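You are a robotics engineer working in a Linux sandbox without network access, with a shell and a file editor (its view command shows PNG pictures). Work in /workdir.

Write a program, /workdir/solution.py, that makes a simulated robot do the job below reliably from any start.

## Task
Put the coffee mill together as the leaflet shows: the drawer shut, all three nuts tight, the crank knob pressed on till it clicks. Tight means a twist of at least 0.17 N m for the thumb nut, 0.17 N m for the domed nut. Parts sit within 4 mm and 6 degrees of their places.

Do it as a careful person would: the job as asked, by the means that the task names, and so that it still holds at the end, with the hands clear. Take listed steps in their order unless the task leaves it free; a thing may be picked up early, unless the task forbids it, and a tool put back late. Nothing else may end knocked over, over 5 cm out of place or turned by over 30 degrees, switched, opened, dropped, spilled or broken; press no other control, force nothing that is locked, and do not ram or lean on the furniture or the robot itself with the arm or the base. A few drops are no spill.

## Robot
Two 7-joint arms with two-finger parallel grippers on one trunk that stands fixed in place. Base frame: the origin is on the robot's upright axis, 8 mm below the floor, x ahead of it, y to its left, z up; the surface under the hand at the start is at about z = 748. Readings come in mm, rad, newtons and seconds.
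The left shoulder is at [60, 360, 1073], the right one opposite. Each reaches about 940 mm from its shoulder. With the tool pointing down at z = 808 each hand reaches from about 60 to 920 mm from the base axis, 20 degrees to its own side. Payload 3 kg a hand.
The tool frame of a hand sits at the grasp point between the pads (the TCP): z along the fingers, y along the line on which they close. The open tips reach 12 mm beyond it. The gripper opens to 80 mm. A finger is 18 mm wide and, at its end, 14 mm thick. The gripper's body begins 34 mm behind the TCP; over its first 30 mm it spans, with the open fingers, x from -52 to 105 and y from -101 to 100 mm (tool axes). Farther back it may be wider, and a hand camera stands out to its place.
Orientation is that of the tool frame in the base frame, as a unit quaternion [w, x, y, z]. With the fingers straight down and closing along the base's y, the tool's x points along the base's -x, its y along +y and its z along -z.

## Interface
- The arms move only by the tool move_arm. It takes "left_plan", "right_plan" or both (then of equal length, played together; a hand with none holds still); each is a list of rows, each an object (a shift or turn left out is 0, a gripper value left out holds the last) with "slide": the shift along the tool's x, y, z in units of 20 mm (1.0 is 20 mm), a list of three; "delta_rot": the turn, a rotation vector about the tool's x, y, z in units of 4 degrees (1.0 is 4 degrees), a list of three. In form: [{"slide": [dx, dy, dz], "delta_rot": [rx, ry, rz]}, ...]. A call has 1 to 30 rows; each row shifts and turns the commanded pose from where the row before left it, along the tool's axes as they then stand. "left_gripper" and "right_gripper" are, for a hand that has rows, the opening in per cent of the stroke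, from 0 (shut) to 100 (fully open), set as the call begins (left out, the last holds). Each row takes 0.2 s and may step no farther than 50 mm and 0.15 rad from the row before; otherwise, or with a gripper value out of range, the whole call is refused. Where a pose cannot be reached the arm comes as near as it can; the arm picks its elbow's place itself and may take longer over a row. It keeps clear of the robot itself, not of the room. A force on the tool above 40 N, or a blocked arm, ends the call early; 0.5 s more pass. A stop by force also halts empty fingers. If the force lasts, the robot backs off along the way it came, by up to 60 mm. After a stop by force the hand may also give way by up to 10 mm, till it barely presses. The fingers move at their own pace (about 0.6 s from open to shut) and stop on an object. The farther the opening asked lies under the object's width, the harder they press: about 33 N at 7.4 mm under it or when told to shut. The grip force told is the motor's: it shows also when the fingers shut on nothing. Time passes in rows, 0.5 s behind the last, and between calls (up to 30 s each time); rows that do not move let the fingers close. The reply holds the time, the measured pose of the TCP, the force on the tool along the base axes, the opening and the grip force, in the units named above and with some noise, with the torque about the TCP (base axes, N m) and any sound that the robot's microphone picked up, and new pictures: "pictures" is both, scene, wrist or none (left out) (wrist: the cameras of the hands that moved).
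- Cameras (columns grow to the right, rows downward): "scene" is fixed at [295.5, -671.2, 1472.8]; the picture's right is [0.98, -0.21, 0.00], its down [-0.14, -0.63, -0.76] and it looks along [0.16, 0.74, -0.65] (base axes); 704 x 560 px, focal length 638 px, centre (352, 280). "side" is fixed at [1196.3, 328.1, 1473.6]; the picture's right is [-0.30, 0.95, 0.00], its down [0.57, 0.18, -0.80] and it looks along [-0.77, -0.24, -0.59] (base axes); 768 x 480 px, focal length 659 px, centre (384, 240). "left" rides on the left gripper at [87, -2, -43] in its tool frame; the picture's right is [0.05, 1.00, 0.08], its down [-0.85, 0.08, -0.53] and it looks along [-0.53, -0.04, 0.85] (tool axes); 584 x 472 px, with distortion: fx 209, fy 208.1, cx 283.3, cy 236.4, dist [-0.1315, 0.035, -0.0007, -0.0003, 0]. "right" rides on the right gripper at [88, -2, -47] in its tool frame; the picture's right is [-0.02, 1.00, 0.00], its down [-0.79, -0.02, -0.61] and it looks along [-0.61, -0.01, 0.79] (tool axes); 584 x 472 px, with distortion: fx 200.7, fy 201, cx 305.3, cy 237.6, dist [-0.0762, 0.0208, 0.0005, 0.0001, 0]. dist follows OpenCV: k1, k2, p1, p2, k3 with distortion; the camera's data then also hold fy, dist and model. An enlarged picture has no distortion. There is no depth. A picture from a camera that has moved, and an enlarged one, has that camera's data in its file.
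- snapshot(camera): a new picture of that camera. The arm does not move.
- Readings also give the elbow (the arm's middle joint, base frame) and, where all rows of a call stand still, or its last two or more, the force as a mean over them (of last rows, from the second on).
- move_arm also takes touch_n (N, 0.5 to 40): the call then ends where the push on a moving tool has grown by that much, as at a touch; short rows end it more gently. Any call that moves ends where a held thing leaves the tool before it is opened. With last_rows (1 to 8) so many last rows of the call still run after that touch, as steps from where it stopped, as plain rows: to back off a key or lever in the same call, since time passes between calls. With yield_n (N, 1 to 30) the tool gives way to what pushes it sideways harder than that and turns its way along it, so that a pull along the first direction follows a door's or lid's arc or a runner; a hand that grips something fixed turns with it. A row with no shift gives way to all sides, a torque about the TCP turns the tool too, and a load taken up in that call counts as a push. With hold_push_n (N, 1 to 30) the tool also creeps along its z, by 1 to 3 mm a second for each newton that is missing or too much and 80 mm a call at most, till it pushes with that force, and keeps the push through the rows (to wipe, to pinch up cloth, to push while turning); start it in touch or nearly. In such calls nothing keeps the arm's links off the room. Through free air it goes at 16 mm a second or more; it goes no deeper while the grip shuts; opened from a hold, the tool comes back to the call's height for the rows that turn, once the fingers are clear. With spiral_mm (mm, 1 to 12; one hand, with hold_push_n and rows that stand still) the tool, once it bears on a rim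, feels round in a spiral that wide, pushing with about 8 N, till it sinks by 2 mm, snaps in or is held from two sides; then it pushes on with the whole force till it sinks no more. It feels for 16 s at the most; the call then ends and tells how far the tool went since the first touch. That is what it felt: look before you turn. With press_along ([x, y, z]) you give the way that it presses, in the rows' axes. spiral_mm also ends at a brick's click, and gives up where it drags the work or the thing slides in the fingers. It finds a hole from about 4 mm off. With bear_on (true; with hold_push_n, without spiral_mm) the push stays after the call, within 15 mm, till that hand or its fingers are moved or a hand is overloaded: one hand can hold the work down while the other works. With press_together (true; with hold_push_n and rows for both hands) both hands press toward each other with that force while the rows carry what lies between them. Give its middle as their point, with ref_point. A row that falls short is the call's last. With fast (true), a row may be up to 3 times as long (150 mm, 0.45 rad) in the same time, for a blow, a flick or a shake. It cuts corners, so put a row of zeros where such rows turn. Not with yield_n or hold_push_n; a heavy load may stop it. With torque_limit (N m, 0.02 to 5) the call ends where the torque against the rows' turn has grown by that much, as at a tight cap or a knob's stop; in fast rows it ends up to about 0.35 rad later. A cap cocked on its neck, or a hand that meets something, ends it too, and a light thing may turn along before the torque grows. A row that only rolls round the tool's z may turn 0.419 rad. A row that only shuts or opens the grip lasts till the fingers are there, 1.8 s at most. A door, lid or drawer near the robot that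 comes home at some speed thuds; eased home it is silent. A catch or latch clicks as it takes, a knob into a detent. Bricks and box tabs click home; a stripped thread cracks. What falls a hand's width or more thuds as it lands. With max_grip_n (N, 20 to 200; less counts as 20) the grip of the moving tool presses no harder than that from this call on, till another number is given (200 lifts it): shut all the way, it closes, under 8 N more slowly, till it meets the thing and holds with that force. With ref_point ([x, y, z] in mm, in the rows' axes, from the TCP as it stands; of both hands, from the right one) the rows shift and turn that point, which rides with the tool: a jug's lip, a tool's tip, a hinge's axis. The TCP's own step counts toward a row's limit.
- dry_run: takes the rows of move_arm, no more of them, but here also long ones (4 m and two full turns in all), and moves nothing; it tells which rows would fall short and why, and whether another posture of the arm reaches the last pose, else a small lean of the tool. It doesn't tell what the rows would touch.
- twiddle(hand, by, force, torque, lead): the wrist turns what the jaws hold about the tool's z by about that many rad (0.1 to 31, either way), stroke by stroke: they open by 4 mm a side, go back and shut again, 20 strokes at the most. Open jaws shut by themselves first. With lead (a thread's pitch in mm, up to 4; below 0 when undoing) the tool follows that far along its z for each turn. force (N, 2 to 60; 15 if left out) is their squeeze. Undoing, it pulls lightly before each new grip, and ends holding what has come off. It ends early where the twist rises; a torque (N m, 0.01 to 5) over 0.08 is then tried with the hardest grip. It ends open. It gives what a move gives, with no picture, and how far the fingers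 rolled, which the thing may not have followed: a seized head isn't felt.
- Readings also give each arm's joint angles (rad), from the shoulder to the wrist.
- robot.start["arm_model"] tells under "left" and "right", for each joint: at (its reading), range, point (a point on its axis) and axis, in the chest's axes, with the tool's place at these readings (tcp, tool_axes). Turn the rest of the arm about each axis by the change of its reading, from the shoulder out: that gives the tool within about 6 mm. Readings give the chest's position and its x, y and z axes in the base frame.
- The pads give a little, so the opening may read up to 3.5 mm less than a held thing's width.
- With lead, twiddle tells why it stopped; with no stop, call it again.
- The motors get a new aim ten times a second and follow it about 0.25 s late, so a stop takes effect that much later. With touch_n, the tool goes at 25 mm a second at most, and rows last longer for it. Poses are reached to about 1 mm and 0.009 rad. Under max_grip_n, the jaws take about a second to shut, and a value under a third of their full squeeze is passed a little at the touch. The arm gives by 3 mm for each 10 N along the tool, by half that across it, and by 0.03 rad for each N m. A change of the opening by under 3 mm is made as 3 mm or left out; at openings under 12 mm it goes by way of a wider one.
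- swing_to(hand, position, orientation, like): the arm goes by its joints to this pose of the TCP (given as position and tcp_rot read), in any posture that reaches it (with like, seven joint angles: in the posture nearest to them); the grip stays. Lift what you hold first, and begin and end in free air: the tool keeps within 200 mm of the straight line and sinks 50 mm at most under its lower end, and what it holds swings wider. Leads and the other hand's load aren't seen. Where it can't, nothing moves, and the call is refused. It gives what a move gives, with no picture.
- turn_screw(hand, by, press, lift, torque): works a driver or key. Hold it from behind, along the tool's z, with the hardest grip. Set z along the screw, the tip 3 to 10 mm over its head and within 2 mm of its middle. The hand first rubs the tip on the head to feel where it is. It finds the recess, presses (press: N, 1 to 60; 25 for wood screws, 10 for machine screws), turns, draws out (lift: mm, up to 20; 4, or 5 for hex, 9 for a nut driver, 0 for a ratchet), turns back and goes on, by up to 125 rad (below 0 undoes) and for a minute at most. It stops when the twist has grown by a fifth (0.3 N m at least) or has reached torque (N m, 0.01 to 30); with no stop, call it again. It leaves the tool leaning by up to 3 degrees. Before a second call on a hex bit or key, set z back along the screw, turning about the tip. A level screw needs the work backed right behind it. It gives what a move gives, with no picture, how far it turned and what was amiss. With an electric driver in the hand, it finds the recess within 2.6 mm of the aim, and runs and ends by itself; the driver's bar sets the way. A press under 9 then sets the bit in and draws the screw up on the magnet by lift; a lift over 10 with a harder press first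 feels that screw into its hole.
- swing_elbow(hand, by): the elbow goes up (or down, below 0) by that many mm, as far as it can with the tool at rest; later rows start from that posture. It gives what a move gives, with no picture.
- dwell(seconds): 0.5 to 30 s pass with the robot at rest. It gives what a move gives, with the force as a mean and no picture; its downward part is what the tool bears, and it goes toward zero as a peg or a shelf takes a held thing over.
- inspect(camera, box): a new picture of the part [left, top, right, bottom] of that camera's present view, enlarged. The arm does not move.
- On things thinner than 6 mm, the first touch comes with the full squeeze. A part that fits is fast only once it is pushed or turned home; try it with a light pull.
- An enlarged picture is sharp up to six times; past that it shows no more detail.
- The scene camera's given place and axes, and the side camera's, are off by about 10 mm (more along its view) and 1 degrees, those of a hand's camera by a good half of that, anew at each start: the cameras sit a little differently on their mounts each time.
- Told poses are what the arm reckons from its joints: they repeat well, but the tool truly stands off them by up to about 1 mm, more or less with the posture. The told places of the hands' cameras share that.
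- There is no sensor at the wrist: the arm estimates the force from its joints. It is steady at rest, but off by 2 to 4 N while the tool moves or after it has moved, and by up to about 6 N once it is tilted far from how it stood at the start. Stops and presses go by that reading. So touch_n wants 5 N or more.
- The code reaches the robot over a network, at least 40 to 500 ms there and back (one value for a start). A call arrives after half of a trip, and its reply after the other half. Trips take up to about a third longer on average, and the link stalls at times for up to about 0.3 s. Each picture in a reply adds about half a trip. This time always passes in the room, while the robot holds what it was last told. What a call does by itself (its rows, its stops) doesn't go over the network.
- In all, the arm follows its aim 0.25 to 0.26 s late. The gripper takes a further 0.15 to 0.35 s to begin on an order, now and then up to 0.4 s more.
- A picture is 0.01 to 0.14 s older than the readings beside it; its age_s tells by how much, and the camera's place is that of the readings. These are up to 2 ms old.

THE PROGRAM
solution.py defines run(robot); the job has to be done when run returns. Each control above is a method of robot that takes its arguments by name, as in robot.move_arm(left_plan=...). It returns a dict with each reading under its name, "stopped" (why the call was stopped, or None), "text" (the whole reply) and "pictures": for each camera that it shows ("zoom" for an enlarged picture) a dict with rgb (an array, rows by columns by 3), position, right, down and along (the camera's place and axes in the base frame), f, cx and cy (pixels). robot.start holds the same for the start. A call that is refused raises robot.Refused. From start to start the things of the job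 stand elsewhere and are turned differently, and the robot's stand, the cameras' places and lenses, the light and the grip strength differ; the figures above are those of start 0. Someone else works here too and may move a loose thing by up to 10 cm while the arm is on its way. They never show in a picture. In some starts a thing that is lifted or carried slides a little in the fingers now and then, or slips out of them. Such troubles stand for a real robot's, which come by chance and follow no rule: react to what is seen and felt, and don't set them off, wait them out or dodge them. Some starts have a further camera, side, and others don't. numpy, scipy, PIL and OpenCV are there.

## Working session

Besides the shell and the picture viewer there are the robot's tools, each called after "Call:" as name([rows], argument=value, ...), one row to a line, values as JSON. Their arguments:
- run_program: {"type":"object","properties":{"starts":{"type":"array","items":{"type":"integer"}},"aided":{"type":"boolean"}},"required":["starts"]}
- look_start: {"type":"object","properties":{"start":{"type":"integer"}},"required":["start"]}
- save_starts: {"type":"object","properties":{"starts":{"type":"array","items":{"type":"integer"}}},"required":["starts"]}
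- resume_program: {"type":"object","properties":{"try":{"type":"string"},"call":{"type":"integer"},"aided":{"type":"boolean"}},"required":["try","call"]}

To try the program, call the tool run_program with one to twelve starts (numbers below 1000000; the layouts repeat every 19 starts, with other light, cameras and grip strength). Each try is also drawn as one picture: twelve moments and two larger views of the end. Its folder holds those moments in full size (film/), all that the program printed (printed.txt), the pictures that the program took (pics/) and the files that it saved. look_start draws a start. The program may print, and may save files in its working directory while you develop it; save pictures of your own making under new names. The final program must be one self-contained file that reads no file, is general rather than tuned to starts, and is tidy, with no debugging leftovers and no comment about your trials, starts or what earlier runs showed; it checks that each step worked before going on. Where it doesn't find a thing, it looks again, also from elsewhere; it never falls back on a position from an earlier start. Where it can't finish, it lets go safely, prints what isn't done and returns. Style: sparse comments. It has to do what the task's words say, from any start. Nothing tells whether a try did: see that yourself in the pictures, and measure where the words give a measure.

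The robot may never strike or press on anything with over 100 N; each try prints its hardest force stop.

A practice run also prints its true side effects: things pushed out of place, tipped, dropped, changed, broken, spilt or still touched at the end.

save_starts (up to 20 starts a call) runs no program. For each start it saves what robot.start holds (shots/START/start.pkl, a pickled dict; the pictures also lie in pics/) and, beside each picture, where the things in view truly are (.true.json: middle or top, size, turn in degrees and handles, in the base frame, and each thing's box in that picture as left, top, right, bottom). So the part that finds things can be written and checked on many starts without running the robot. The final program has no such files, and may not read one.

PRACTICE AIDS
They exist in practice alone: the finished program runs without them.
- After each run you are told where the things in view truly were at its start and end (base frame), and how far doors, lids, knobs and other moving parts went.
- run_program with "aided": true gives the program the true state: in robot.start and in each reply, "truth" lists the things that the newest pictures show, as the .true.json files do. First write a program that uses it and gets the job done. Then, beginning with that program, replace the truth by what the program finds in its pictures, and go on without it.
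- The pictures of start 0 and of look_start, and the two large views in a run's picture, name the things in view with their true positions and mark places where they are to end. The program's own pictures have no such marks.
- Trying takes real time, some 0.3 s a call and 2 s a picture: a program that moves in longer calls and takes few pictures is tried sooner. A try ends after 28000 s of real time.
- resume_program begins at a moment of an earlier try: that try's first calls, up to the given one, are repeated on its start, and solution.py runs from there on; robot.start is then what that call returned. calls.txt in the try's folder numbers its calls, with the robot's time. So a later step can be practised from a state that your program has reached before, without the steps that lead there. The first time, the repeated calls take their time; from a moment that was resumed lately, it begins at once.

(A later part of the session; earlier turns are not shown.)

```bash
cd /workdir; cat src/g_site.py src/i_job.py
```

```text
# ---------------------------------------------------------------- making room

def pushing(way):
    """The tool's pose on the case as its shut fingers push the drawer, with that far still to go."""
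    return shift(0, -CASE_FRONT - 27.6 - way, CASE_FLOOR + 23.8) @ turn(EZ, -90) @ turn(EY, 39) @ DOWN @ shift(-7, 0, -11)


class Planner(Handler):
    def pushers(self, site, cloud):
        """The arms that can push the drawer shut."""
        tools = [shift(z=z) @ site @ self.sized(pushing(way)) for way, z in ((80, 30), (72, 0), (0, 0))]
        arms = [arm for arm in self.arms if all(arm.strain(T) < np.inf and self.reaches(arm, T)
                                                and self.room(arm, T, 0, cloud) > 6 for T in tools)]
        return sorted(arms, key=lambda arm: arm.strain(tools[1]) + arm.miss(tools[0])[0] / 300)

    def post(self, site, bearing, out=0.0):
        """The tool's pose where its shut fingers stand in the crank's way."""
        return pose(site[:3, 3]) @ turn(EZ, bearing) @ self.sized(shift(88 + out, 0, 184)) @ turn(EY, 45) @ DOWN @ turn(EZ, 180)

    def teams(self, site, crank_yaw):
        """Ways for one arm to turn the domed nut while the other stops the crank, as (cost, arm, the other's bearing)."""
        nut = apply(site, [0, 0, 200 * self.scale])
        for arm in self.arms:
            other = self.other(arm)
            for aside in (0, -15, 15, -30, 30, -45):
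                bearing = other.bearing(nut) + 180 + aside * other.sign
                tools = [(arm, tool_pose(nut + z * EZ, bearing + yaw)) for z, yaw in ((0, -45), (0, 45), (90, 0))]
                tools += [(other, self.post(site, bearing, out)) for out in (0, 70)]
                cost = sum(a.strain(T) for a, T in tools) / 3 + abs(aside + 10) / 20
                if cost < np.inf and abs(wrap(bearing - crank_yaw)) > 25 and all(a.posture(T) is not None for a, T in tools):
                    yield cost, arm, bearing

    def boxed_in(self, thing, site, grown=True):
        count = max(k for k, f in enumerate(LEAFLET) if f.kind == thing.kind) if grown else 0
        return not any(self.holds(thing, thing.T, cloud=self.grown(site, count)))

    def suits(self, site):
        return (self.pushers(site, self.cloud(*self.mill(), *self.loose())) and any(self.teams(site, yaw_of(site)))
                and all(any(self.places(self.part(f.kind), f, site, self.grown(site, k))) for k, f in enumerate(LEAFLET))
                and (site is self.case.T or self.case_hold(site)))

    def case_hold(self, site):
        """The best hold in which the case can be slid to the site."""
        cloud = self.cloud(self.case, *(t for t in self.loose() if t.kind != 'spindle'))
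        holds = []
        for hold in self.holds(self.case, self.case.T, cloud=cloud):
            tools = [T @ hold.grip.G for T in between(self.case.T, site, 30, 0.25)]
            cost = hold.cost + max(map(hold.arm.strain, tools))
            if cost < np.inf and all(self.room(hold.arm, T, hold.opening, cloud) > 14 and self.reaches(hold.arm, T) for T in tools):
                holds.append(hold._replace(cost=cost))
        return min(holds, key=lambda hold: hold.cost, default=None)

    def choose_site(self):
        """The pose of the case in which the mill can be built with the least shifting about."""
        things = [t for t in self.things if t is not self.case]
        clouds = [t.cloud()[::len(t.cloud()) // (600 if t.kind == 'leaflet' else 120) + 1] for t in things]
        points, owner = np.vstack(clouds), np.repeat(np.arange(len(things)), list(map(len, clouds)))
        kinds = np.array([t.kind for t in things])
        stuck = [t for t in self.loose() if self.boxed_in(t, self.case.T, False)]
        movable = [t in self.loose() and t not in stuck for t in things]
        bother = np.where(movable, 1.0 + 8 * (kinds == 'spindle') + (kinds == 'drawer'), 100.0)
        shoulders = np.array([arm.shoulder[:2] for arm in self.arms])
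        in_reach = np.array([norm(shoulders - t.middle[:2], axis=1) < 800 for t in things])
        direct = [hold for hold in self.picks(self.part('drawer')) if hold.grip.exact]
        entry, sites = self.sized(short_of(LEAFLET[0], 110)), []
        for x, y, yaw in np.mgrid[-160:161:20, -160:161:20, -165:166:15].reshape(3, -1).T:
            site = shift(x, y) @ self.case.T @ turn(EZ, yaw) if x or y or yaw else self.case.T
            spans = norm(shoulders - site[:2, 3], axis=1)
            swept, before = self.claimed(site, points, 13)
            moved = ~in_reach[:, spans < 750].any(1) & movable
            moved[owner[swept | before & (kinds[owner] != 'drawer')]] = True
            moved[kinds == 'drawer'] |= all(hold.arm.strain(site @ entry @ hold.grip.G) == np.inf for hold in direct)
            cost = bother[moved].sum() + ((spans.min() - 540) / 170) ** 8
            cost += (site is not self.case.T) * (1.2 + np.hypot(x, y) / 150 + abs(yaw) / 150)
            if cost < 100 and (x == y == 0 or cv2.pointPolygonTest(self.ground, site[:2, 3], True) > 80):
                sites.append((cost, site))
        for cost, site in sorted(sites, key=lambda s: s[0]):
            if not any(self.boxed_in(t, site) for t in stuck) and self.suits(site):
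                print('site', round(cost, 1), ps(site), 'from', ps(self.case.T))  #DEV
                return site
        raise Trouble('found no room to build the mill in')

    def make_room(self):
        """Puts aside what is in the way or could not be reached later, and slides the case to its site."""
        self.goal = site = self.choose_site()
        hold = site is not self.case.T and self.case_hold(site)
        for thing in sorted(self.loose(), key=lambda t: -t.middle[2]):
            if self.in_the_way(thing, thing.cloud(), 11).any() or self.boxed_in(thing, site):
                self.put_aside(thing, self.uncover(thing))
        if hold:
            arm = hold.arm
            self.unload()
            self.take(self.case, hold, 9)
            arm.go([shift(z=9) @ T @ inv(arm.hold) for T in between(self.case.T, site, 7, 0.06)])
            self.set_down(hold._replace(T=site))
            self.find_again(self.case)
            if not self.case.near(site):
                raise Trouble('the case is not yet where it was to go')
        self.goal, self.roomy = None, True


# ---------------------------------------------------------------- the job

class Job(Fitter):
    def __init__(self, robot):
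        super().__init__(robot)
        self.lost = []

    def free_hands(self):
        """Notes loads that are gone, and takes empty hands off whatever they are on."""
        for arm in self.arms:
            arm.rows([STILL] * 2)
            arm.aim = arm.T
            if arm.load and not arm.holds_load():
                thing, arm.load = arm.load, None
                if thing is not self.case:
                    thing.T = shift(*arm.T[:2, 3]) @ self.resting(thing, np.eye(4))
                self.lost.append(thing)
            if not arm.load and arm.squeeze > 5 and arm.width > 2:
                arm.fingers(arm.width + 7)
            if arm.load is self.case:
                T = arm.T @ arm.hold
                self.set_down(Hold(0.0, arm, arm.grip, shift(*T[:2, 3], self.table) @ turn(EZ, yaw_of(T)), arm.width + 7))
                self.lost.append(self.case)
            elif arm.T[2, 3] < self.table + 290:
                arm.touch(arm.drawn_in(drawn_back(arm.T, 30)), 12, 4)
            if arm.tangled():
                arm.follow(between(arm.aim, shift(z=self.table + 380 - arm.T[2, 3]) @ arm.aim, 15))
                arm.swing(self.berth(arm, self.other(arm).shoulder))

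    def recover(self):
        self.free_hands()
        while self.lost:
            thing = self.lost[0]
            if any(arm.load is thing for arm in self.arms):
                self.put_aside(thing, self.picks(thing))
            else:
                self.find_again(thing)
            self.lost = [t for t in self.lost if t is not thing]

    def insist(self, step, *args):
        for attempt in range(10):
            try:
                if attempt:
                    self.recover()
                return step(*args)
            except (Trouble, self.robot.Refused) as trouble:
                print(f'{trouble}; trying again')
                on_trouble(self, trouble)  #DEV
                self.lost += getattr(trouble, 'things', ())
                last = trouble
        raise Trouble(str(last))

    def assemble(self, undone):
        finish = {'drawer': self.shut, 'thumb nut': self.tighten, 'domed nut': self.tighten, 'knob': self.press}
        while undone:
            fitting = undone[0]
            thing = self.insist(self.mount, fitting)
            if fitting.kind in finish:
                save(self, (len(undone), thing))  #DEV
                self.insist(finish[fitting.kind], thing, fitting)
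            if fitting.kind in ('domed nut', 'knob'):
                self.insist(self.point_crank)
            undone.pop(0)
            save(self, (len(undone), None))  #DEV

    def withdraw(self):
        self.unload()
        self.park()


def run(robot):
    job, undone = Job(robot), list(LEAFLET)
    try:
        job.insist(job.survey)
        job.insist(job.make_room)
        job.assemble(undone)
        print('The mill is put together.')
    except Trouble as trouble:
        print(f'Gave up: {trouble}. Not done: {", ".join(f.kind for f in undone)}.')
    try:
        job.insist(job.withdraw)
    except Trouble as trouble:
        print(f'The hands are not clear: {trouble}.')
```

```bash
cd /workdir; cat src/c_parts.py src/e_bench.py
```

```text
# ---------------------------------------------------------------- the mill (nominal mm; each start has its own scale)

CASE_TOP, CASE_FRONT, CASE_FLOOR = 95.0, 56.9, 11.6
STUD_X, STUD_SHOULDER, STUD_TOP = 59.1, 143.4, 162.0
LID_KNOB_Y, CRANK_PIN_X, REST_TOP = 30.45, 85.9, 13.3


def segment(r, y, z, n=25):
    a = np.linspace(np.arcsin(y / r), np.pi - np.arcsin(y / r), n)
    return np.c_[r * np.cos(a), r * np.sin(a), np.full(n, z)]


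def cog(z):
    a = np.radians(np.arange(12)[:, None] * 30 + np.array([-9.0, -5.5, 5.5, 9.0])).ravel()
    r = np.tile([19.05, 17.65, 17.65, 19.05], 12)
    return np.c_[r * np.cos(a), r * np.sin(a), np.full(48, z)]


def case_mesh():
    def face(a, z0, z1, y):
        return np.array([[a, y, z1], [a, y, z0], [-a, y, z0], [-a, y, z1]])

    stud = lathe((5.24, CASE_TOP), (5.24, STUD_SHOULDER), (2.85, STUD_SHOULDER), (2.85, 160.5), (1.9, STUD_TOP), n=20)
    walls = loft([face(40.66, 11.42, 53.46, 48), face(40.66, 11.42, 53.46, -CASE_FRONT),
                  face(64.5, 11.41, 84.25, -CASE_FRONT), face(64.5, 11.41, 84.25, CASE_FRONT)])
    return (block(-73.8, 73.8, -66.3, 66.3, 0.9, 11.4) + walls + holed_plate(72.2, 62.65, 23.4, 84.25, CASE_TOP)
            + block(-23.85, 23.85, -CASE_FRONT - 0.1, -CASE_FRONT, 63.6, 76.6)
            + stud.moved(shift(STUD_X)) + stud.moved(shift(-STUD_X)))


def part_meshes():
    hole, rail = lathe((3.43, -0.02), (3.43, 7.27), n=24), block(-3.7, 3.7, -46, 46, 4, REST_TOP)
    return {
        'case': case_mesh(),
        'drawer': loft([oblong(-39.55, 39.55, 0, 101.1, 0), oblong(-39.55, 39.55, 0, 101.1, 40.1),
                        oblong(-35.58, 35.58, 0.1, 97.1, 40.1), oblong(-35.58, 35.58, 0.1, 97.1, 3.5)])
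        + block(-45.17, 45.17, -7.8, 0.2, 0.7, 45.8)
        + lathe((4.1, 7.8), (4.1, 19.5), (9.55, 19.5), (9.55, 27.6), n=24).moved(shift(z=23.8) @ turn(EX, 90)),
        'ring': lathe((22.88, 0.2), (22.88, 21.4), (26.7, 21.4), (26.7, 31.8), (17.9, 31.8), (17.9, 0.2), closed=True),
        'spindle': lathe((2.4, 0), (2.4, 7.3), (15.3, 7.3), (15.3, 13.5), (6.5, 41.3), (4.73, 41.3), (4.73, 110.6), n=24)
        + block(-3.15, 3.15, -3.15, 3.15, 110.6, 128.6) + lathe((2.83, 128.6), (2.83, 138.5), (1.85, 140), n=20),
        'hopper': lathe((30.47, 0.5), (30.47, 13.5), (49.5, 38.45), (49.5, 47.5), (46.6, 47.5), (46.6, 39.5),
                        (25.86, 11.2), (27.2, 10.6), (27.2, 0.5), closed=True, n=60),
        'bridge': block(-70.45, 70.45, -10.4, 10.4, 0, 7.25) + lathe((5.2, -0.02), (5.2, 7.27), n=24)
        + hole.moved(shift(STUD_X)) + hole.moved(shift(-STUD_X)),
        'thumb nut': lathe((7.5, 0), (7.5, 2.9), (11.8, 2.9), (11.8, 12), (9.5, 12.65), (4, 12.65), (3.2, 11.88))
        + lathe((3.2, 11), (3.2, 11.9)),
        'lid': loft([segment(45.55, 12.35, 0), segment(45.55, 12.35, 6.05)])
        + loft([segment(50.8, 11.6, 6.05), segment(50.8, 11.6, 8.45)])
        + lathe((4.66, 8.45), (4.66, 11.3), (6.65, 13.3), (6.65, 22.3), (5.15, 23.8), n=24).moved(shift(y=LID_KNOB_Y)),
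        'sleeve': lathe((8.6, 0), (8.6, 12.65), (5.5, 12.65), (5.2, 0), closed=True),
        'setting ring': loft([cog(0), cog(7.4)]) + block(-3.5, 3.5, -3.5, 3.5, -0.02, 7.42),
        'crank': block(-10.32, 10.32, -10.32, 10.32, 0, 10.6) + block(-3.62, 3.62, -3.62, 3.62, -0.02, 10.62)
        + block(10.32, 93.3, -6.55, 6.55, 0.9, 6.4)
        + lathe((3.8, 6.4), (3.8, 23.7), (2.8, 24.7), n=20).moved(shift(CRANK_PIN_X)),
        'domed nut': lathe((7.47, 0), (7.47, 3.15), (10.9, 3.15), (10.9, 12.25), (7.5, 12.65), (7.5, 15.15),
                           (3.65, 18.55)),
        'knob': lathe((4.6, 12), (4.6, 0), (10.43, 0), (10.43, 17.73))
        + lathe((10.5, 17.73), (15.07, 23.7), (15.07, 34.2), (12.7, 37.55), (6.2, 39.9)),
        'rest': block(-66.5, 66.5, -47, 47, 0, 4) + rail.moved(shift(40.5)) + rail.moved(shift(-40.5)),
        'holder': block(-28.6, 28.6, -28.6, 28.6, 0, 5) + lathe((22.9, 5), (22.9, 22.7), (16.5, 22.7), (16.5, 10.5)),
    }


def leaflet_meshes(width):
    """The lower rim of the leaning leaflet, by which it is found, and the room that it takes up."""
    a = width / 2
    bars = block(-a, a, 0, 2, 0, 1), block(-a, 2 - a, 2, 130, 0, 1), block(a - 2, a, 2, 130, 0, 1)
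    solid = loft([oblong(-a - 10, a + 10, 0, 0.95 * a, 0), oblong(-a - 10, a + 10, 0.93 * a, 0.95 * a, 1.29 * a)])
    return [bar.moved(turn(EX, 54)) for bar in bars], solid


ROUND = 24
TURNS = {'case': 1, 'drawer': 1, 'spindle': 4, 'bridge': 2, 'lid': 1, 'setting ring': 4, 'crank': 1,
         'rest': 2, 'holder': 4}
# the ways in which a part can lie, other than upright
TIPPED = {
    'drawer': [turn(EY, 90), turn(EY, -90), turn(EY, 180)],
    'ring': [turn(EY, 79.8), turn(EY, 180)],
    'spindle': [turn(EY, 95.7)],
    'hopper': [turn(EY, 63.4), turn(EY, 180)],
    'bridge': [turn(EX, 90)],
    'thumb nut': [turn(EY, 90), turn(EY, 180)],
    'lid': [turn(EX, 132), turn(EX, -134.5), turn(EX, 180)],
    'sleeve': [turn(EY, 90)],
    'setting ring': [turn(EY, 90)],
    'crank': [turn(EX, 90), turn(EX, -90), turn(EY, 190.2)],
    'domed nut': [turn(EY, 90), turn(EY, 139)],
    'knob': [turn(EY, 78.9), turn(EY, 180)],
    'holder': [turn(EY, 180)],
}
# the ranges of log(red / green), log(green / blue) and log(brightness)
BRASS, STEEL = ((-0.1, 0.7, 3.3), (0.55, 3.0, 5.1)), ((-0.2, -0.15, 4.0), (0.3, 0.42, 5.5))
IRON, WOOD = ((-0.5, -0.25, 2.0), (0.35, 0.45, 3.8)), ((0.05, 0.15, 3.5), (0.55, 1.2, 5.3))
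STUFF = {'ring': STEEL, 'spindle': STEEL, 'sleeve': STEEL, 'bridge': IRON, 'crank': IRON, 'lid': BRASS, 'thumb nut': BRASS,
         'setting ring': BRASS, 'domed nut': BRASS, 'hopper': ((0.6, -0.3, 2.8), (2.2, 1.6, 4.5))}
# where a part that lies on a wrong side can be pinched: x, z, its width there and the yaw of the pads
WAISTS = {'ring': [(0, 25.0, 53.0, 0)], 'hopper': [(0, 7.0, 60.6, 0)], 'thumb nut': [(0, 6.0, 23.0, 0)],
          'sleeve': [(0, 6.3, 16.6, 0)], 'setting ring': [(0, 3.7, 37.3, 0)], 'domed nut': [(0, 7.7, 21.4, 0)],
          'knob': [(0, 9.0, 20.5, 0)], 'crank': [(70, 3.6, 13.1, 0), (CRANK_PIN_X, 20.0, 7.2, 90), (CRANK_PIN_X, 20.0, 7.2, -90)]}
# the heights at which a fallen part may come to lie in or on another thing
PERCHES = {'case': CASE_TOP, 'drawer': 3.5, 'lid': 8.45, 'rest': 4.0}
LOOK_ALIKE = {'thumb nut': 'domed nut', 'domed nut': 'thumb nut'}

# seat: the part's pose on the case; depth: its way in from the first contact; release: how far short of the seat the
# hand lets it go; slack: how far short it may come to rest; play: how far it may be turned while feeling for its way in
Fitting = namedtuple('Fitting', 'kind seat depth release slack play host', defaults=(0.0, 2.2, 0.0, None))
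LEAFLET = [
    Fitting('drawer', shift(0, -CASE_FRONT, CASE_FLOOR), 101.0, release=58.0, slack=90.0),
    Fitting('ring', shift(z=74.5), 20.5),
    Fitting('spindle', shift(z=54.2), 52.0),
    Fitting('hopper', shift(z=CASE_TOP), 10.4),
    Fitting('bridge', shift(z=STUD_SHOULDER), 50.5, release=8.0, play=1.0, host='spindle'),
    Fitting('thumb nut', shift(STUD_X, 0, 150.8), 11.7, slack=8.8),
    Fitting('thumb nut', shift(-STUD_X, 0, 150.8), 11.7, slack=8.8),
    Fitting('lid', shift(z=136.4), 14.0),
    Fitting('lid', shift(z=136.4) @ turn(EZ, 180), 14.0),
    Fitting('sleeve', shift(z=150.8), 43.2, host='spindle'),
    Fitting('setting ring', shift(z=164.8), 29.2, play=7.0, host='spindle'),
    Fitting('crank', shift(z=172.2), 21.8, play=7.0, host='spindle'),
    Fitting('domed nut', shift(z=182.8), 11.2, slack=8.8, host='spindle'),
    Fitting('knob', shift(CRANK_PIN_X, 0, 180.1), 16.8, slack=10.0, host='crank'),
]

# G: the tool's pose in the part's frame; exact: whether the part can be fitted from this grip
Grip = namedtuple('Grip', 'G width cost exact')


def slant(grip):
    return angle(-grip.G[:3, 2], EZ)


def pinches(kind, scale):
    return [Grip(shift(x * scale, 0, z * scale) @ turn(EZ, side) @ turn(EY, pitch) @ turn(EZ, yaw) @ DOWN @ shift(aside, 0, -7.5),
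                 width * scale, 0.0, False) for x, z, width, side in WAISTS.get(kind, [])
            for pitch in range(20, 91 if side else 166, 5) for yaw in (0, 180) for aside in (-3.5, 3.5)]


def part_grips(scale):
    def grips(point, width, yaws=(0,), exact=15, roll=0, cost=0.0, pitches=(0, -15, 15, -26, 26, -36, 36, -45, 45)):
        return [Grip(pose(np.array(point) * scale) @ turn(EX, roll) @ turn(EZ, yaw) @ turn(EY, pitch) @ DOWN,
                     width * scale, cost, abs(pitch) <= exact) for pitch in pitches for yaw in yaws]

    both, round_about, never = (0, 180), range(0, 360, 30), -1
    return {
        'case': [g for y in (-42.5, 42.5) for g in grips((0, y, 88), 41.3, both, pitches=(0,))],
        'drawer': [g for x in (-37.57, 37.57) for g in grips((x, 18, 42), 3.5, (90,), pitches=(-15,))
                   + grips((x, 40, 38), 3.5, (90, -90), never)] + grips((0, 99.1, 38), 3.5, both, never, cost=2.0),
        'ring': grips((0, 0, 35.5), 52.6),
        'spindle': grips((0, 0, 123), 6.4, exact=26) + grips((-7.6, 0, 96), 9.2, exact=51, pitches=(-51,))
        + [g for x in (-1, 1) for g in grips((4 * x, 0, 58), 9.0, exact=never, pitches=(96 * x, 76 * x))],
        'hopper': grips((0, 44.8, 35.5), 4.6, both, roll=-33),
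        'bridge': grips((0, 0, 14.5), 20.7, exact=0),
        'thumb nut': grips((0, 0, 15), 22),
        'lid': grips((0, LID_KNOB_Y, 24.5), 12, round_about),
        'sleeve': grips((0, 0, 14.2), 16),
        'setting ring': grips((0, 0, 13.6), 37.3, (0, 30, 60), 0),
        'crank': grips((0, 0, 14.5), 20.6, both, 0) + grips((35, 0, 14), 13.1, both, never, cost=1.0)
        + grips((CRANK_PIN_X, 0, 21), 6, round_about, never, cost=3.0),
        'domed nut': grips((0, 0, 15.5), 21),
        'knob': grips((0, 0, 31), 29.3, pitches=(0, -15, 15)) + grips((-2.5, 0, 31.5), 29.3, exact=42, pitches=(-42,))
        + [g for x in (-1, 1) for g in grips((3 * x, 0, 29.5), 29.3, exact=never, pitches=(79 * x, 59 * x, 99 * x))]
        + grips((0, 7, 20), 39.3, both, never, -90, 2.0, (0,)),
    }


# ---------------------------------------------------------------- what stands where

class Thing:
    def __init__(self, kind, mesh, T):
        self.kind, self.mesh, self.T = kind, mesh, T
        self.seated, self.guesses = False, []  # guesses: where on the case it may have come to rest

    @property
    def solid(self):
        return self.mesh, self.T

    @property
    def middle(self):
        return self.corners().mean(0)

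    @property
    def size(self):
        return norm(np.ptp(self.mesh.V, axis=0))

    def corners(self, margin=0.0):
        return apply(self.T, self.mesh.corners(margin))

    def cloud(self):
        return apply(self.T, self.mesh.cloud())

    def encloses(self, points):
        p = apply(inv(self.T), points)
        return ((p > self.mesh.V.min(0) - 0.5) & (p < self.mesh.V.max(0) + 0.5)).all(1)

    def near(self, T, within=12.0):
        return norm(apply(self.T - T, self.mesh.corners()), axis=1).max() < within

    def tipped(self):
        return self.kind != 'spindle' and angle(self.T[:3, 2], EZ) > (130 if self.kind == 'knob' else 40)

    def turns(self):
        n = TURNS.get(self.kind, ROUND)
        return [turn(EZ, 360 * k / n) for k in range(n)]


def box_gap(boxes, T, points, most=30.0):
    """The least distance of the points from boxes that stand at T."""
    lo, hi = boxes[:, ::2], boxes[:, 1::2]
    p = (points - T[:3, 3]) @ T[:3, :3]
    p = p[((p > lo.min(0) - most) & (p < hi.max(0) + most)).all(1)]
    for a, b in zip(lo, hi):
        near = p[(p[:, 2] > a[2] - most) & (p[:, 2] < b[2] + most)]
        if len(near):
            most = min(most, norm(np.maximum(np.maximum(a - near, near - b), 0), axis=1).min())
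    return most


def box_floors(boxes, T):
    return T[2, 3] + np.minimum(boxes[:, ::2] * T[2, :3], boxes[:, 1::2] * T[2, :3]).sum(1)


# T: the part's pose, turned the way round that suits the grip; opening: of the fingers as they come or go
Hold = namedtuple('Hold', 'cost arm grip T opening')


class Bench:
    """The things on the table, and the ways for a hand to get at them."""

    def __init__(self, robot):
        self.robot = robot
        self.arms = [Arm(robot, 'left'), Arm(robot, 'right')]
        self.table, self.middle, self.things = 742.0, 110.0, []
        self.case = self.goal = self.ground = None
        self.roomy = False
        self.set_scale(1.0)

    @property
    def site(self):
        return self.case.T if self.goal is None else self.goal

    def set_scale(self, scale):
        self.scale, self.grips = scale, part_grips(scale)
        self.meshes = {kind: mesh.scaled(scale) for kind, mesh in part_meshes().items()}
        for thing in self.things:
            thing.mesh = self.meshes.get(thing.kind, thing.mesh)

    def sized(self, T):
        return pose(T[:3, 3] * self.scale, T)

    def on_case(self, T):
        return self.case.T @ self.sized(T)

    def part(self, kind):
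        return next(t for t in self.things if t.kind == kind)

    def loose(self):
        return [t for t in self.things if t.kind in self.grips and t not in self.mill()]

    def mill(self):
        return [self.case, *(t for t in self.things if t.seated)]

    def mill_mesh(self):
        return sum((t.mesh.moved(inv(self.case.T) @ t.T) for t in self.mill()[1:]), self.case.mesh)

    def shift_mill(self, T):
        move = T @ inv(self.case.T)
        for thing in self.mill():
            thing.T = move @ thing.T

    def cloud(self, *but):
        return np.vstack([np.zeros((0, 3))] + [t.cloud() for t in self.things if t not in but])

    def solids(self, near, *but):
        return [t.solid for t in self.things if t not in but and norm(t.middle - near) < 220]

    def room(self, arm, T, opening, cloud):
        """The gap between the arm, with its tool at T, and all else; the fingertips may come right down to the table."""
        gap = 30.0
        for boxes, at in arm.bulk(T, opening):
            floors = box_floors(boxes, at) - self.table
            tips = (boxes[:, 4] > -13) & (floors > 0.3)
            gap = box_gap(boxes, at, cloud, min(gap, floors[~tips].min()))
        return gap

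    def other(self, arm):
        return self.arms[arm is self.arms[0]]

    def berth(self, arm, p):
        """Where a hand waits while the other works at p; None if there is no such place near the table."""
        bearings = np.radians(np.arange(0, 61, 10)) * arm.sign
        places = arm.shoulder + np.c_[320 * np.cos(bearings), 320 * np.sin(bearings), 0 * bearings + 70]
        places = places[(np.abs(places[:, 1] - self.middle) < 660) | (bearings == 0)]
        gaps = np.minimum(norm((places - p)[:, :2], axis=1), 420)
        return tool_pose(places[gaps.argmax()], 0) if gaps.max() > 320 else None

    def reaches(self, arm, T):
        return self.berth(self.other(arm), T[:3, 3]) is not None and arm.posture(T) is not None

    def holds(self, thing, T, grips=None, arms=None, cloud=None):
        """For each arm and grip, the best way to have the hand on the thing when it stands at T."""
        cloud = self.cloud(thing) if cloud is None else cloud
        cloud = cloud[norm((cloud - T[:3, 3])[:, :2], axis=1) < 420]
        poses = [T @ S for S in thing.turns()]
        for grip in grips or (pinches(thing.kind, self.scale) if thing.tipped() else self.grips[thing.kind]):
            tools = np.array(poses) @ grip.G
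            downward = np.flatnonzero((tools[:, 2, 2] < -0.6) & (np.abs(tools[:, 2, 1]) < 0.7))
            for arm in arms or self.arms:
                best = None
                for strain, k in sorted((arm.strain(tools[k]) + 6 * abs(tools[k, 2, 1]), k) for k in downward):
                    if strain + grip.cost + 1 >= (best.cost if best else np.inf):
                        break
                    gap, spare = self.finger_room(arm, tools[k], grip.width, cloud)
                    cost = strain + grip.cost + 12 / np.clip(gap, 0.1, 12) + 14 / spare - 1
                    if gap > 2 and (not best or cost < best.cost) and all(self.reaches(arm, shift(z=h) @ tools[k])
                                                                          for h in (0, 110)):
                        best = Hold(cost, arm, grip, poses[k], grip.width + spare)
                if best:
                    yield best

    def finger_room(self, arm, tool, width, cloud):
        """The gap round the hand on its way to a grip, and how much wider than the grip the fingers may be."""
        for spare in (14.0, 7.0):
            low = self.room(arm, tool, width + spare, cloud)
            gap = min(self.room(arm, drawn_back(tool, h), width + spare, cloud) for h in (4, 25)) if low > 0.8 else 0.0
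            if gap > 4.5:
                break
        return gap, spare

    def travel(self, arm, T, opening=None):
        other = self.other(arm)
        berth = self.berth(other, T[:3, 3])
        if berth is None:
            raise Trouble('the hands would come too near each other')
        aside = other.sign * (other.T[1, 3] - berth[1, 3]) > -10 and norm((other.T[:3, 3] - other.shoulder)[:2]) < 345
        if not aside or other.T[2, 3] < berth[2, 3] - 10:
            self.fly(other, berth)
        self.fly(arm, T, opening)

    def fly(self, arm, T, opening=None):
        """Up, across above everything in the way, and down to T."""
        cloud = self.cloud(arm.load)
        width = max(arm.width, opening or 0)
        load, pace = (arm.load.mesh.box(), 0.55) if arm.load else (None, 1.0)

        def gap(P):
            hand = min(self.room(arm, P, width, cloud), P[2, 3] - TIP - self.table)
            if not arm.load:
                return hand
            return min(hand, box_gap(load, P @ arm.hold, cloud), box_floors(load, P @ arm.hold)[0] - self.table + 8)

        start = arm.aim = arm.T
        for height in np.arange(min(start[2, 3], T[2, 3], self.table + 460), self.table + 480, 20):
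            a, b = (arm.drawn_in(shift(z=height - P[2, 3]) @ P) if height > P[2, 3] else P for P in (start, T))
            across = arm.arc(a, b, 36 * pace)
            if all(gap(P) > 20 for P in [a, b, *across]):
                break
        rise = [*between(start, a, 25 * pace), a] if a is not start else []
        sink = [b, *between(b, T, 18)] if b is not T else []
        arm.go(rise + across + sink, grip=opening)
        if T[2, 3] > self.table + 200:
            arm.raise_elbow()
        if T[2, 3] > self.table + 350 and arm.tangled():
            arm.swing(T)

    def park(self):
        for arm in sorted(self.arms, key=lambda arm: arm.T[2, 3]):
            berth = self.berth(arm, self.other(arm).shoulder)
            if arm.miss(berth)[0] > 10:
                self.fly(arm, berth)

    def refit(self, thing, views, prior, reach, T=None, axes=None):
        T = thing.T if T is None else T
        return fit(thing.mesh, T, views, prior, reach, self.solids(apply(T, thing.mesh.corners().mean(0)), thing), axes)
```

```bash
cd /workdir; cat src/f_hands.py
```

```text
# ---------------------------------------------------------------- taking and putting down

def pair(picks, places):
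    """The cheapest way to take a thing and put it down with one arm and grip."""
    ways = [(a, b) for b in places for a in picks if a.arm is b.arm and a.grip is b.grip]
    return min(ways, key=lambda way: way[0].cost + way[1].cost, default=None)


def cheapest(holds, count=None):
    return sorted(holds, key=lambda hold: hold.cost)[:count]


def short_of(fitting, way):
    """The part's pose on the case when it has that far still to go."""
    return pose(way * (-EY if fitting.kind == 'drawer' else EZ)) @ fitting.seat


class Handler(Survey):
    def take(self, thing, hold, lift=25.0):
        arm, G = hold.arm, hold.grip.G
        if arm.load is thing:
            return
        print('take', thing.kind, arm.side, round(hold.cost, 1), 'lean', round(angle(-(hold.T @ G)[:3, 2], EZ)), 'open', round(hold.opening - hold.grip.width), now())  #DEV
        thing.T, views = hold.T, []
        over = max(thing.cloud()[:, 2].max() - (thing.T @ G)[2, 3] + TIP + 6, 14)
        self.travel(arm, shift(z=60) @ drawn_back(thing.T @ G, over), hold.opening)
        for margin in (14, 6):
            views.append(arm.look(thing.corners(margin)))
            if not self.recognise(thing, views[-1:], 0.05 * len(views)):
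                raise Trouble(f'the {thing.kind} is not where it was', thing)
            if not thing.near(hold.T):
                raise Trouble(f'the {thing.kind} lies otherwise than it seemed to')
            thing.T = self.refit(thing, views, [1, 1, 0.5 * (len(views) - 1), 0, 0, 1], 1.2)[0]
            arm.move(drawn_back(thing.T @ G, over), 12)
        T = thing.T @ G
        if arm.touch(T, 10, 3) and arm.miss(T)[0] > 2:
            raise Trouble(f'the fingers met something by the {thing.kind}', thing)
        arm.home_in(T, tries=2)
        arm.fingers(0)
        print('  width', arm.width, round(hold.grip.width, 1), arm.squeeze, 'z', round(thing.cloud()[:, 2].min() - self.table, 1))  #DEV
        if abs(arm.width - hold.grip.width) > 2.5 or arm.width < 0.5:
            raise Trouble(f'the fingers missed the {thing.kind}', thing)
        arm.load, arm.grip, arm.hold, arm.bias = thing, hold.grip, inv(arm.T) @ thing.T, np.eye(4)
        if np.ptp(thing.mesh.V, axis=0).max() < 45:
            self.gauge_hold(arm)
        arm.move(shift(z=lift) @ arm.aim, 6)
        if thing.kind == 'drawer' and box_gap(thing.mesh.box(), thing.T, self.case.cloud()) < 10:
            arm.move(pose(20 * unit((thing.middle - self.case.middle) * [1, 1, 0])) @ arm.aim, 6)

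    def fit_load(self, arm, view, slip=np.eye(4)):
        return self.refit(arm.load, [view], (0.8, 0.5, 0.6, 0.3, 3, 2), 3, arm.T @ slip @ arm.hold @ inv(arm.bias), arm.T)

    def gauge_hold(self, arm):
        """Finds what one view of a small load is off by, while the table still bears it."""
        thing = arm.load
        view = arm.look(thing.corners(6))
        thing.T = self.refit(thing, [view], [1, 1, 0, 0, 0, 2], 2)[0]
        arm.hold = inv(arm.T) @ thing.T
        arm.bias = inv(self.fit_load(arm, view)[0]) @ thing.T
        print('  bias', ps(arm.bias))  #DEV

    def check_hold(self, arm):
        """Finds how the load sits in the fingers."""
        thing = arm.load
        thing.T = arm.T @ arm.hold
        view = arm.look(thing.corners(6))
        T, quality = self.fit_load(arm, view)
        if quality < SURE_FIT:
            slips = [shift(z=z) @ turn(EY, pitch) for z in (0, 4) for pitch in (-24, -10, 0, 10, 24)]
            T, quality = clearly_better(best_fit(self.fit_load(arm, view, slip) for slip in slips), (T, quality))
        print('  inhand', ps(inv(thing.T) @ T @ arm.bias), round(quality, 2), arm.width, 'vs grip', ps(inv(arm.T) @ T @ arm.bias @ arm.grip.G))  #DEV
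        if quality < MILL_FIT or not arm.holds_load():
            raise Trouble(f'the {thing.kind} has slipped', thing)
        thing.T = T @ arm.bias
        arm.hold = inv(arm.T) @ thing.T
        if angle(arm.hold[:3, 2], inv(arm.grip.G)[:3, 2]) > 9:
            arm.grip = Grip(inv(arm.hold), arm.grip.width, 0.0, False)
            raise Trouble(f'the {thing.kind} has turned in the fingers')

    def let_go(self, arm, opening):
        arm.load.T, arm.load = arm.T @ arm.hold, None
        arm.fingers(opening)
        arm.aim = arm.T
        arm.move(drawn_back(arm.T, 35), 8)

    def set_down(self, hold):
        arm, thing = hold.arm, hold.arm.load
        T = hold.T @ inv(arm.hold)
        arm.touch(shift(z=4) @ T, step=4) or arm.touch(shift(z=-2.5) @ T)
        height = arm.T[2, 3] - T[2, 3]
        print('  set down', ps(inv(hold.T) @ arm.T @ arm.hold))  #DEV
        if height > 5 and thing is not self.case:
            raise Trouble(f'something lies where the {thing.kind} was to go')
        self.let_go(arm, hold.opening)
        thing.T = hold.T

    def carry(self, thing, pick, place):
        print('carry', thing.kind, 'to', ps(place.T))  #DEV
        self.take(thing, pick)
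        self.travel(place.arm, shift(z=25) @ place.T @ inv(place.arm.hold))
        self.check_hold(place.arm)
        place.arm.move(shift(z=18) @ place.T @ inv(place.arm.hold))
        self.set_down(place)
        if all(abs(angle(place.T[:3, 2], EZ) - angle(lie[:3, 2], EZ)) > 2 for lie in self.lies(thing)[0]):
            self.find_again(thing)

    def claimed(self, site, points, margin):
        """Which points are in the way of the case as it goes to the site, and which in the drawer's way there."""
        def within(T, a, y0, y1):
            x, y, _ = apply(inv(T), points).T / self.scale
            return (np.abs(x) < a + margin) & (y > y0 - margin) & (y < y1 + margin)

        swept = np.zeros(len(points), bool)
        if not self.case.near(site):
            for T in between(self.case.T, site, 30, 0.3):
                swept |= within(T, 74, -66, 66)
        return swept, within(site, 47, -200, 0) | within(site, 118, -310, -70) & (points[:, 2] > self.table + 62)

    def grown(self, site, count=None):
        """Points on the mill as it will stand at the site with so many of its parts, and on all that stays."""
        parts = [apply(site @ self.sized(f.seat), self.meshes[f.kind].cloud()) for f in LEAFLET[:count]]
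        return np.vstack([apply(site, self.case.mesh.cloud()), *parts, self.cloud(*self.mill(), *self.loose())])

    def picks(self, thing):
        held = [Hold(0.0, arm, arm.grip, thing.T, 0.0) for arm in self.arms if arm.load is thing]
        return held or cheapest(self.holds(thing, thing.T))

    def places(self, thing, fitting, site, cloud=None):
        """The holds from which the thing can be fitted."""
        exact = [grip for grip in self.grips[thing.kind] if grip.exact]
        goal, entry = (site @ self.sized(short_of(fitting, way)) for way in (fitting.release, fitting.depth + 10))
        for hold in self.holds(thing, goal, exact, cloud=cloud):
            if self.reaches(hold.arm, entry @ inv(goal) @ hold.T @ hold.grip.G):
                yield hold

    def in_the_way(self, thing, points, margin):
        swept, before = self.claimed(self.site, points, margin)
        return swept if thing.kind == 'drawer' or self.part('drawer').seated else swept | before

    def spots(self, thing, cloud, *teams):
        """Free places on the table that an arm of each team reaches, the handiest first."""
        grid = np.mgrid[WORKSPACE[0]:WORKSPACE[1]:12, WORKSPACE[2]:WORKSPACE[3]:12].reshape(2, -1).T.astype(float)
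        size = np.ptp(thing.mesh.V, axis=0)[:2].min() / 2
        free = cKDTree(cloud[:, :2]).query(grid)[0] - size
        tall = cKDTree(cloud[cloud[:, 2] > self.table + 55, :2]).query(grid)[0]
        cost = 80 / np.clip(free, 1, 60) + 300 / np.clip(tall, 1, 130) + norm(grid - thing.middle[:2], axis=1) / 300
        for arms in teams:
            cost += np.min([((norm(grid - arm.shoulder[:2], axis=1) - 550) / 190) ** 8 for arm in arms], 0)
        usable = (free > 8) & ~self.in_the_way(thing, np.c_[grid, 0 * free], size + 20)
        found = []
        for p in grid[usable][np.argsort(cost[usable])]:
            if cv2.pointPolygonTest(self.ground, p, True) > 30 + 40 * thing.tipped() and all(norm(p - other) > 60 for other in found):
                found.append(p)
        return found[:12]

    def overturn(self, thing, picks):
        """A way to turn a tipped thing as far toward upright as a hand can, for it to fall on from there."""
        spots = {arm: self.spots(thing, self.cloud(thing), [arm])[:2] for arm in self.arms}
        ways = [(max(slant(pick.grip) - lean, 0), pick) for pick in picks for lean in (15, 25, 35, 45, 50)]
        for tilt, pick in sorted(ways, key=lambda way: way[0] + way[1].cost):
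            lie = self.resting(thing, turn(unit(np.cross(EZ, pick.grip.G[:3, 2])), tilt))
            lies = [shift(*spot) @ turn(EZ, yaw) @ lie for spot in spots[pick.arm] for yaw in range(0, 360, 45)]
            places = cheapest(hold for T in lies for hold in self.holds(thing, T, [pick.grip], [pick.arm]))
            if places:
                return pick, places[0]
        raise Trouble(f'found no way to turn the {thing.kind} over')

    def push(self, thing, way, level, course):
        """Pushes the thing with the shut fingertips, from that level on; tells whether a hand could get at it.

        course: the tips' way from where they meet the thing, as (ahead, up).
        """
        points, cloud = thing.cloud(), self.cloud(thing)
        cloud, points = cloud[norm(cloud - thing.middle, axis=1) < 420], points[points[:, 2] > self.table + level - 3]
        first = points.mean(0) + way * ((points - points.mean(0)) @ way).min()
        axes = shift(*first[:2], self.table + level) @ turn(EZ, np.degrees(np.arctan2(way[1], way[0])))
        options = []
        for lean, yaw in np.mgrid[-42:43:21, 0:360:90].reshape(2, -1).T:
            tool = shift(-14 if yaw % 180 else -9, -lean / 7) @ turn(EX, lean) @ turn(EZ, yaw) @ DOWN @ shift(z=-TIP)
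            tools = [axes @ shift(ahead, 0, up) @ tool for ahead, up in [(-6, 30), (-6, 0), (0, 0), *course]]
            options += [(max(map(arm.strain, tools)), arm, tools) for arm in self.arms]
        for strain, arm, tools in sorted(options, key=lambda option: option[0]):
            if strain < np.inf and all(self.room(arm, T, 0, cloud) > 2 and self.reaches(arm, T) for T in tools):
                print('push', thing.kind, arm.side, ps(thing.T), way, course, now())  #DEV
                self.travel(arm, tools[0], 0)
                arm.follow([T for A, B in zip(tools, tools[1:]) for T in between(A, B, 4)], touch_n=10)
                arm.move(shift(z=40) @ arm.aim, 8)
                thing.T = pose(way * course[-1][0]) @ thing.T
                self.find_again(thing)
                return True
        return False

    def topple(self, thing):
        """Pushes over a thing that stands on an edge."""
        height = thing.cloud()[:, 2].max() - self.table
        way = unit((0.1 * thing.T[:3, 1] - thing.T[:3, 2]) * [1, 1, 0])
        return self.push(thing, way, height - 7, [(0.5 * height, 0.1 * height), (min(1.5 * height, 55), 0.1 * height)])

    def shove(self, thing):
        """Pushes a thing that the fingers can't get round toward where it has more room."""
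        points, tree, moves = thing.cloud()[::5, :2], cKDTree(self.cloud(thing)[:, :2]), []
        for way in circle(1, 0):
            gaps = np.array([tree.query(points + ahead * way[:2])[0].mean() for ahead in range(0, 121, 10)])
            ahead = 10 * (np.minimum(gaps, 50) * np.logical_and.accumulate(gaps > gaps[0] - 1.5)).argmax()
            if ahead and cv2.pointPolygonTest(self.ground, (thing.middle + ahead * way)[:2], True) > -20:
                moves.append((ahead / 10 - min(gaps[ahead // 10], 50), way, ahead))
        level = np.clip(thing.middle[2] - self.table - 4, 2, 8)
        return any(self.push(thing, way, level, [(ahead / 2, 0), (ahead, 0)]) for _, way, ahead in sorted(moves, key=lambda m: m[0]))

    def detour(self, thing, picks, places):
        """A way to put the thing where it can be taken with a grip that suits its place."""
        if thing.tipped():
            return self.overturn(thing, picks)
        later = np.vstack([self.cloud(thing, *self.mill()), self.grown(self.site)])
        cloud = np.vstack([later, self.case.cloud()])
        lying = thing.kind in ('knob', 'spindle') and all(slant(h.grip) > 38 for h in picks)
        places = [h for h in places if not lying or slant(h.grip) > 38]
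        lie, yaws = self.lies(thing)[0][lying], range(0, 360 if lying else 360 // len(thing.turns()), 30)
        picks, places = ([h for arm in self.arms for h in cheapest((h for h in holds if h.arm is arm), 4)]
                         for holds in (picks, places))
        for spot in self.spots(thing, cloud, {h.arm for h in picks}, {h.arm for h in places}) if picks and places else []:
            ways = []
            for T in (shift(*spot) @ turn(EZ, yaw) @ lie for yaw in yaws):
                if box_gap(thing.mesh.box(), T, cloud) > 9 and not self.in_the_way(thing, apply(T, thing.mesh.cloud()), 17).any():
                    then = pair([h for b in places for h in self.holds(thing, T, [b.grip], [b.arm], later)], places)
                    first = then and pair(picks, [h for a in picks for h in self.holds(thing, T, [a.grip], [a.arm])])
                    ways += [first + then] if first else []
            if ways:
                return min(ways, key=lambda way: sum(h.cost for h in way))[:2]
        raise Trouble(f'found no way to take the {thing.kind}')

    def put_aside(self, thing, picks):
        fitting = next(f for f in LEAFLET if f.kind == thing.kind)
        places = self.places(thing, fitting, self.site, self.grown(self.site, LEAFLET.index(fitting)))
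        self.carry(thing, *self.detour(thing, picks, list(places)))

    def unload(self, but=None):
        for arm in self.arms:
            if arm.load and arm.load is not but:
                self.put_aside(arm.load, self.picks(arm.load))

    def uncover(self, thing):
        """Clears away what lies on the thing or keeps the fingers from it; gives the ways to take it."""
        self.unload(thing)
        picks, tree = self.picks(thing), cKDTree(thing.cloud()[:, :2])
        others = [(tree.query(t.cloud()[:, :2])[0], t) for t in self.loose() if t is not thing and t.kind != 'spindle']
        for gaps, other in sorted(others, key=lambda o: o[0].min()) if not any(arm.load for arm in self.arms) else []:
            lies_on = (gaps < 2.5).mean() > 0.05 and other.middle[2] > thing.middle[2]
            holds = (lies_on or not picks and gaps.min() < 40) and self.picks(other)
            if holds:
                self.put_aside(other, holds)
                picks = self.picks(thing)
        return picks

    def fetch(self, thing, fitting):
        """Takes the thing with a grip from which it can be fitted."""
        for _ in range(6):
            if thing.tipped() and thing.kind not in WAISTS and not self.picks(thing) and self.topple(thing):
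                continue
            picks, places = self.uncover(thing), list(self.places(thing, fitting, self.case.T))
            way = pair(picks, places)
            if way:
                self.take(thing, way[0])
                return way[1]
            if picks:
                self.carry(thing, *self.detour(thing, picks, places))
            elif not self.shove(thing):
                break
        raise Trouble(f'found no way to take the {thing.kind}')
```

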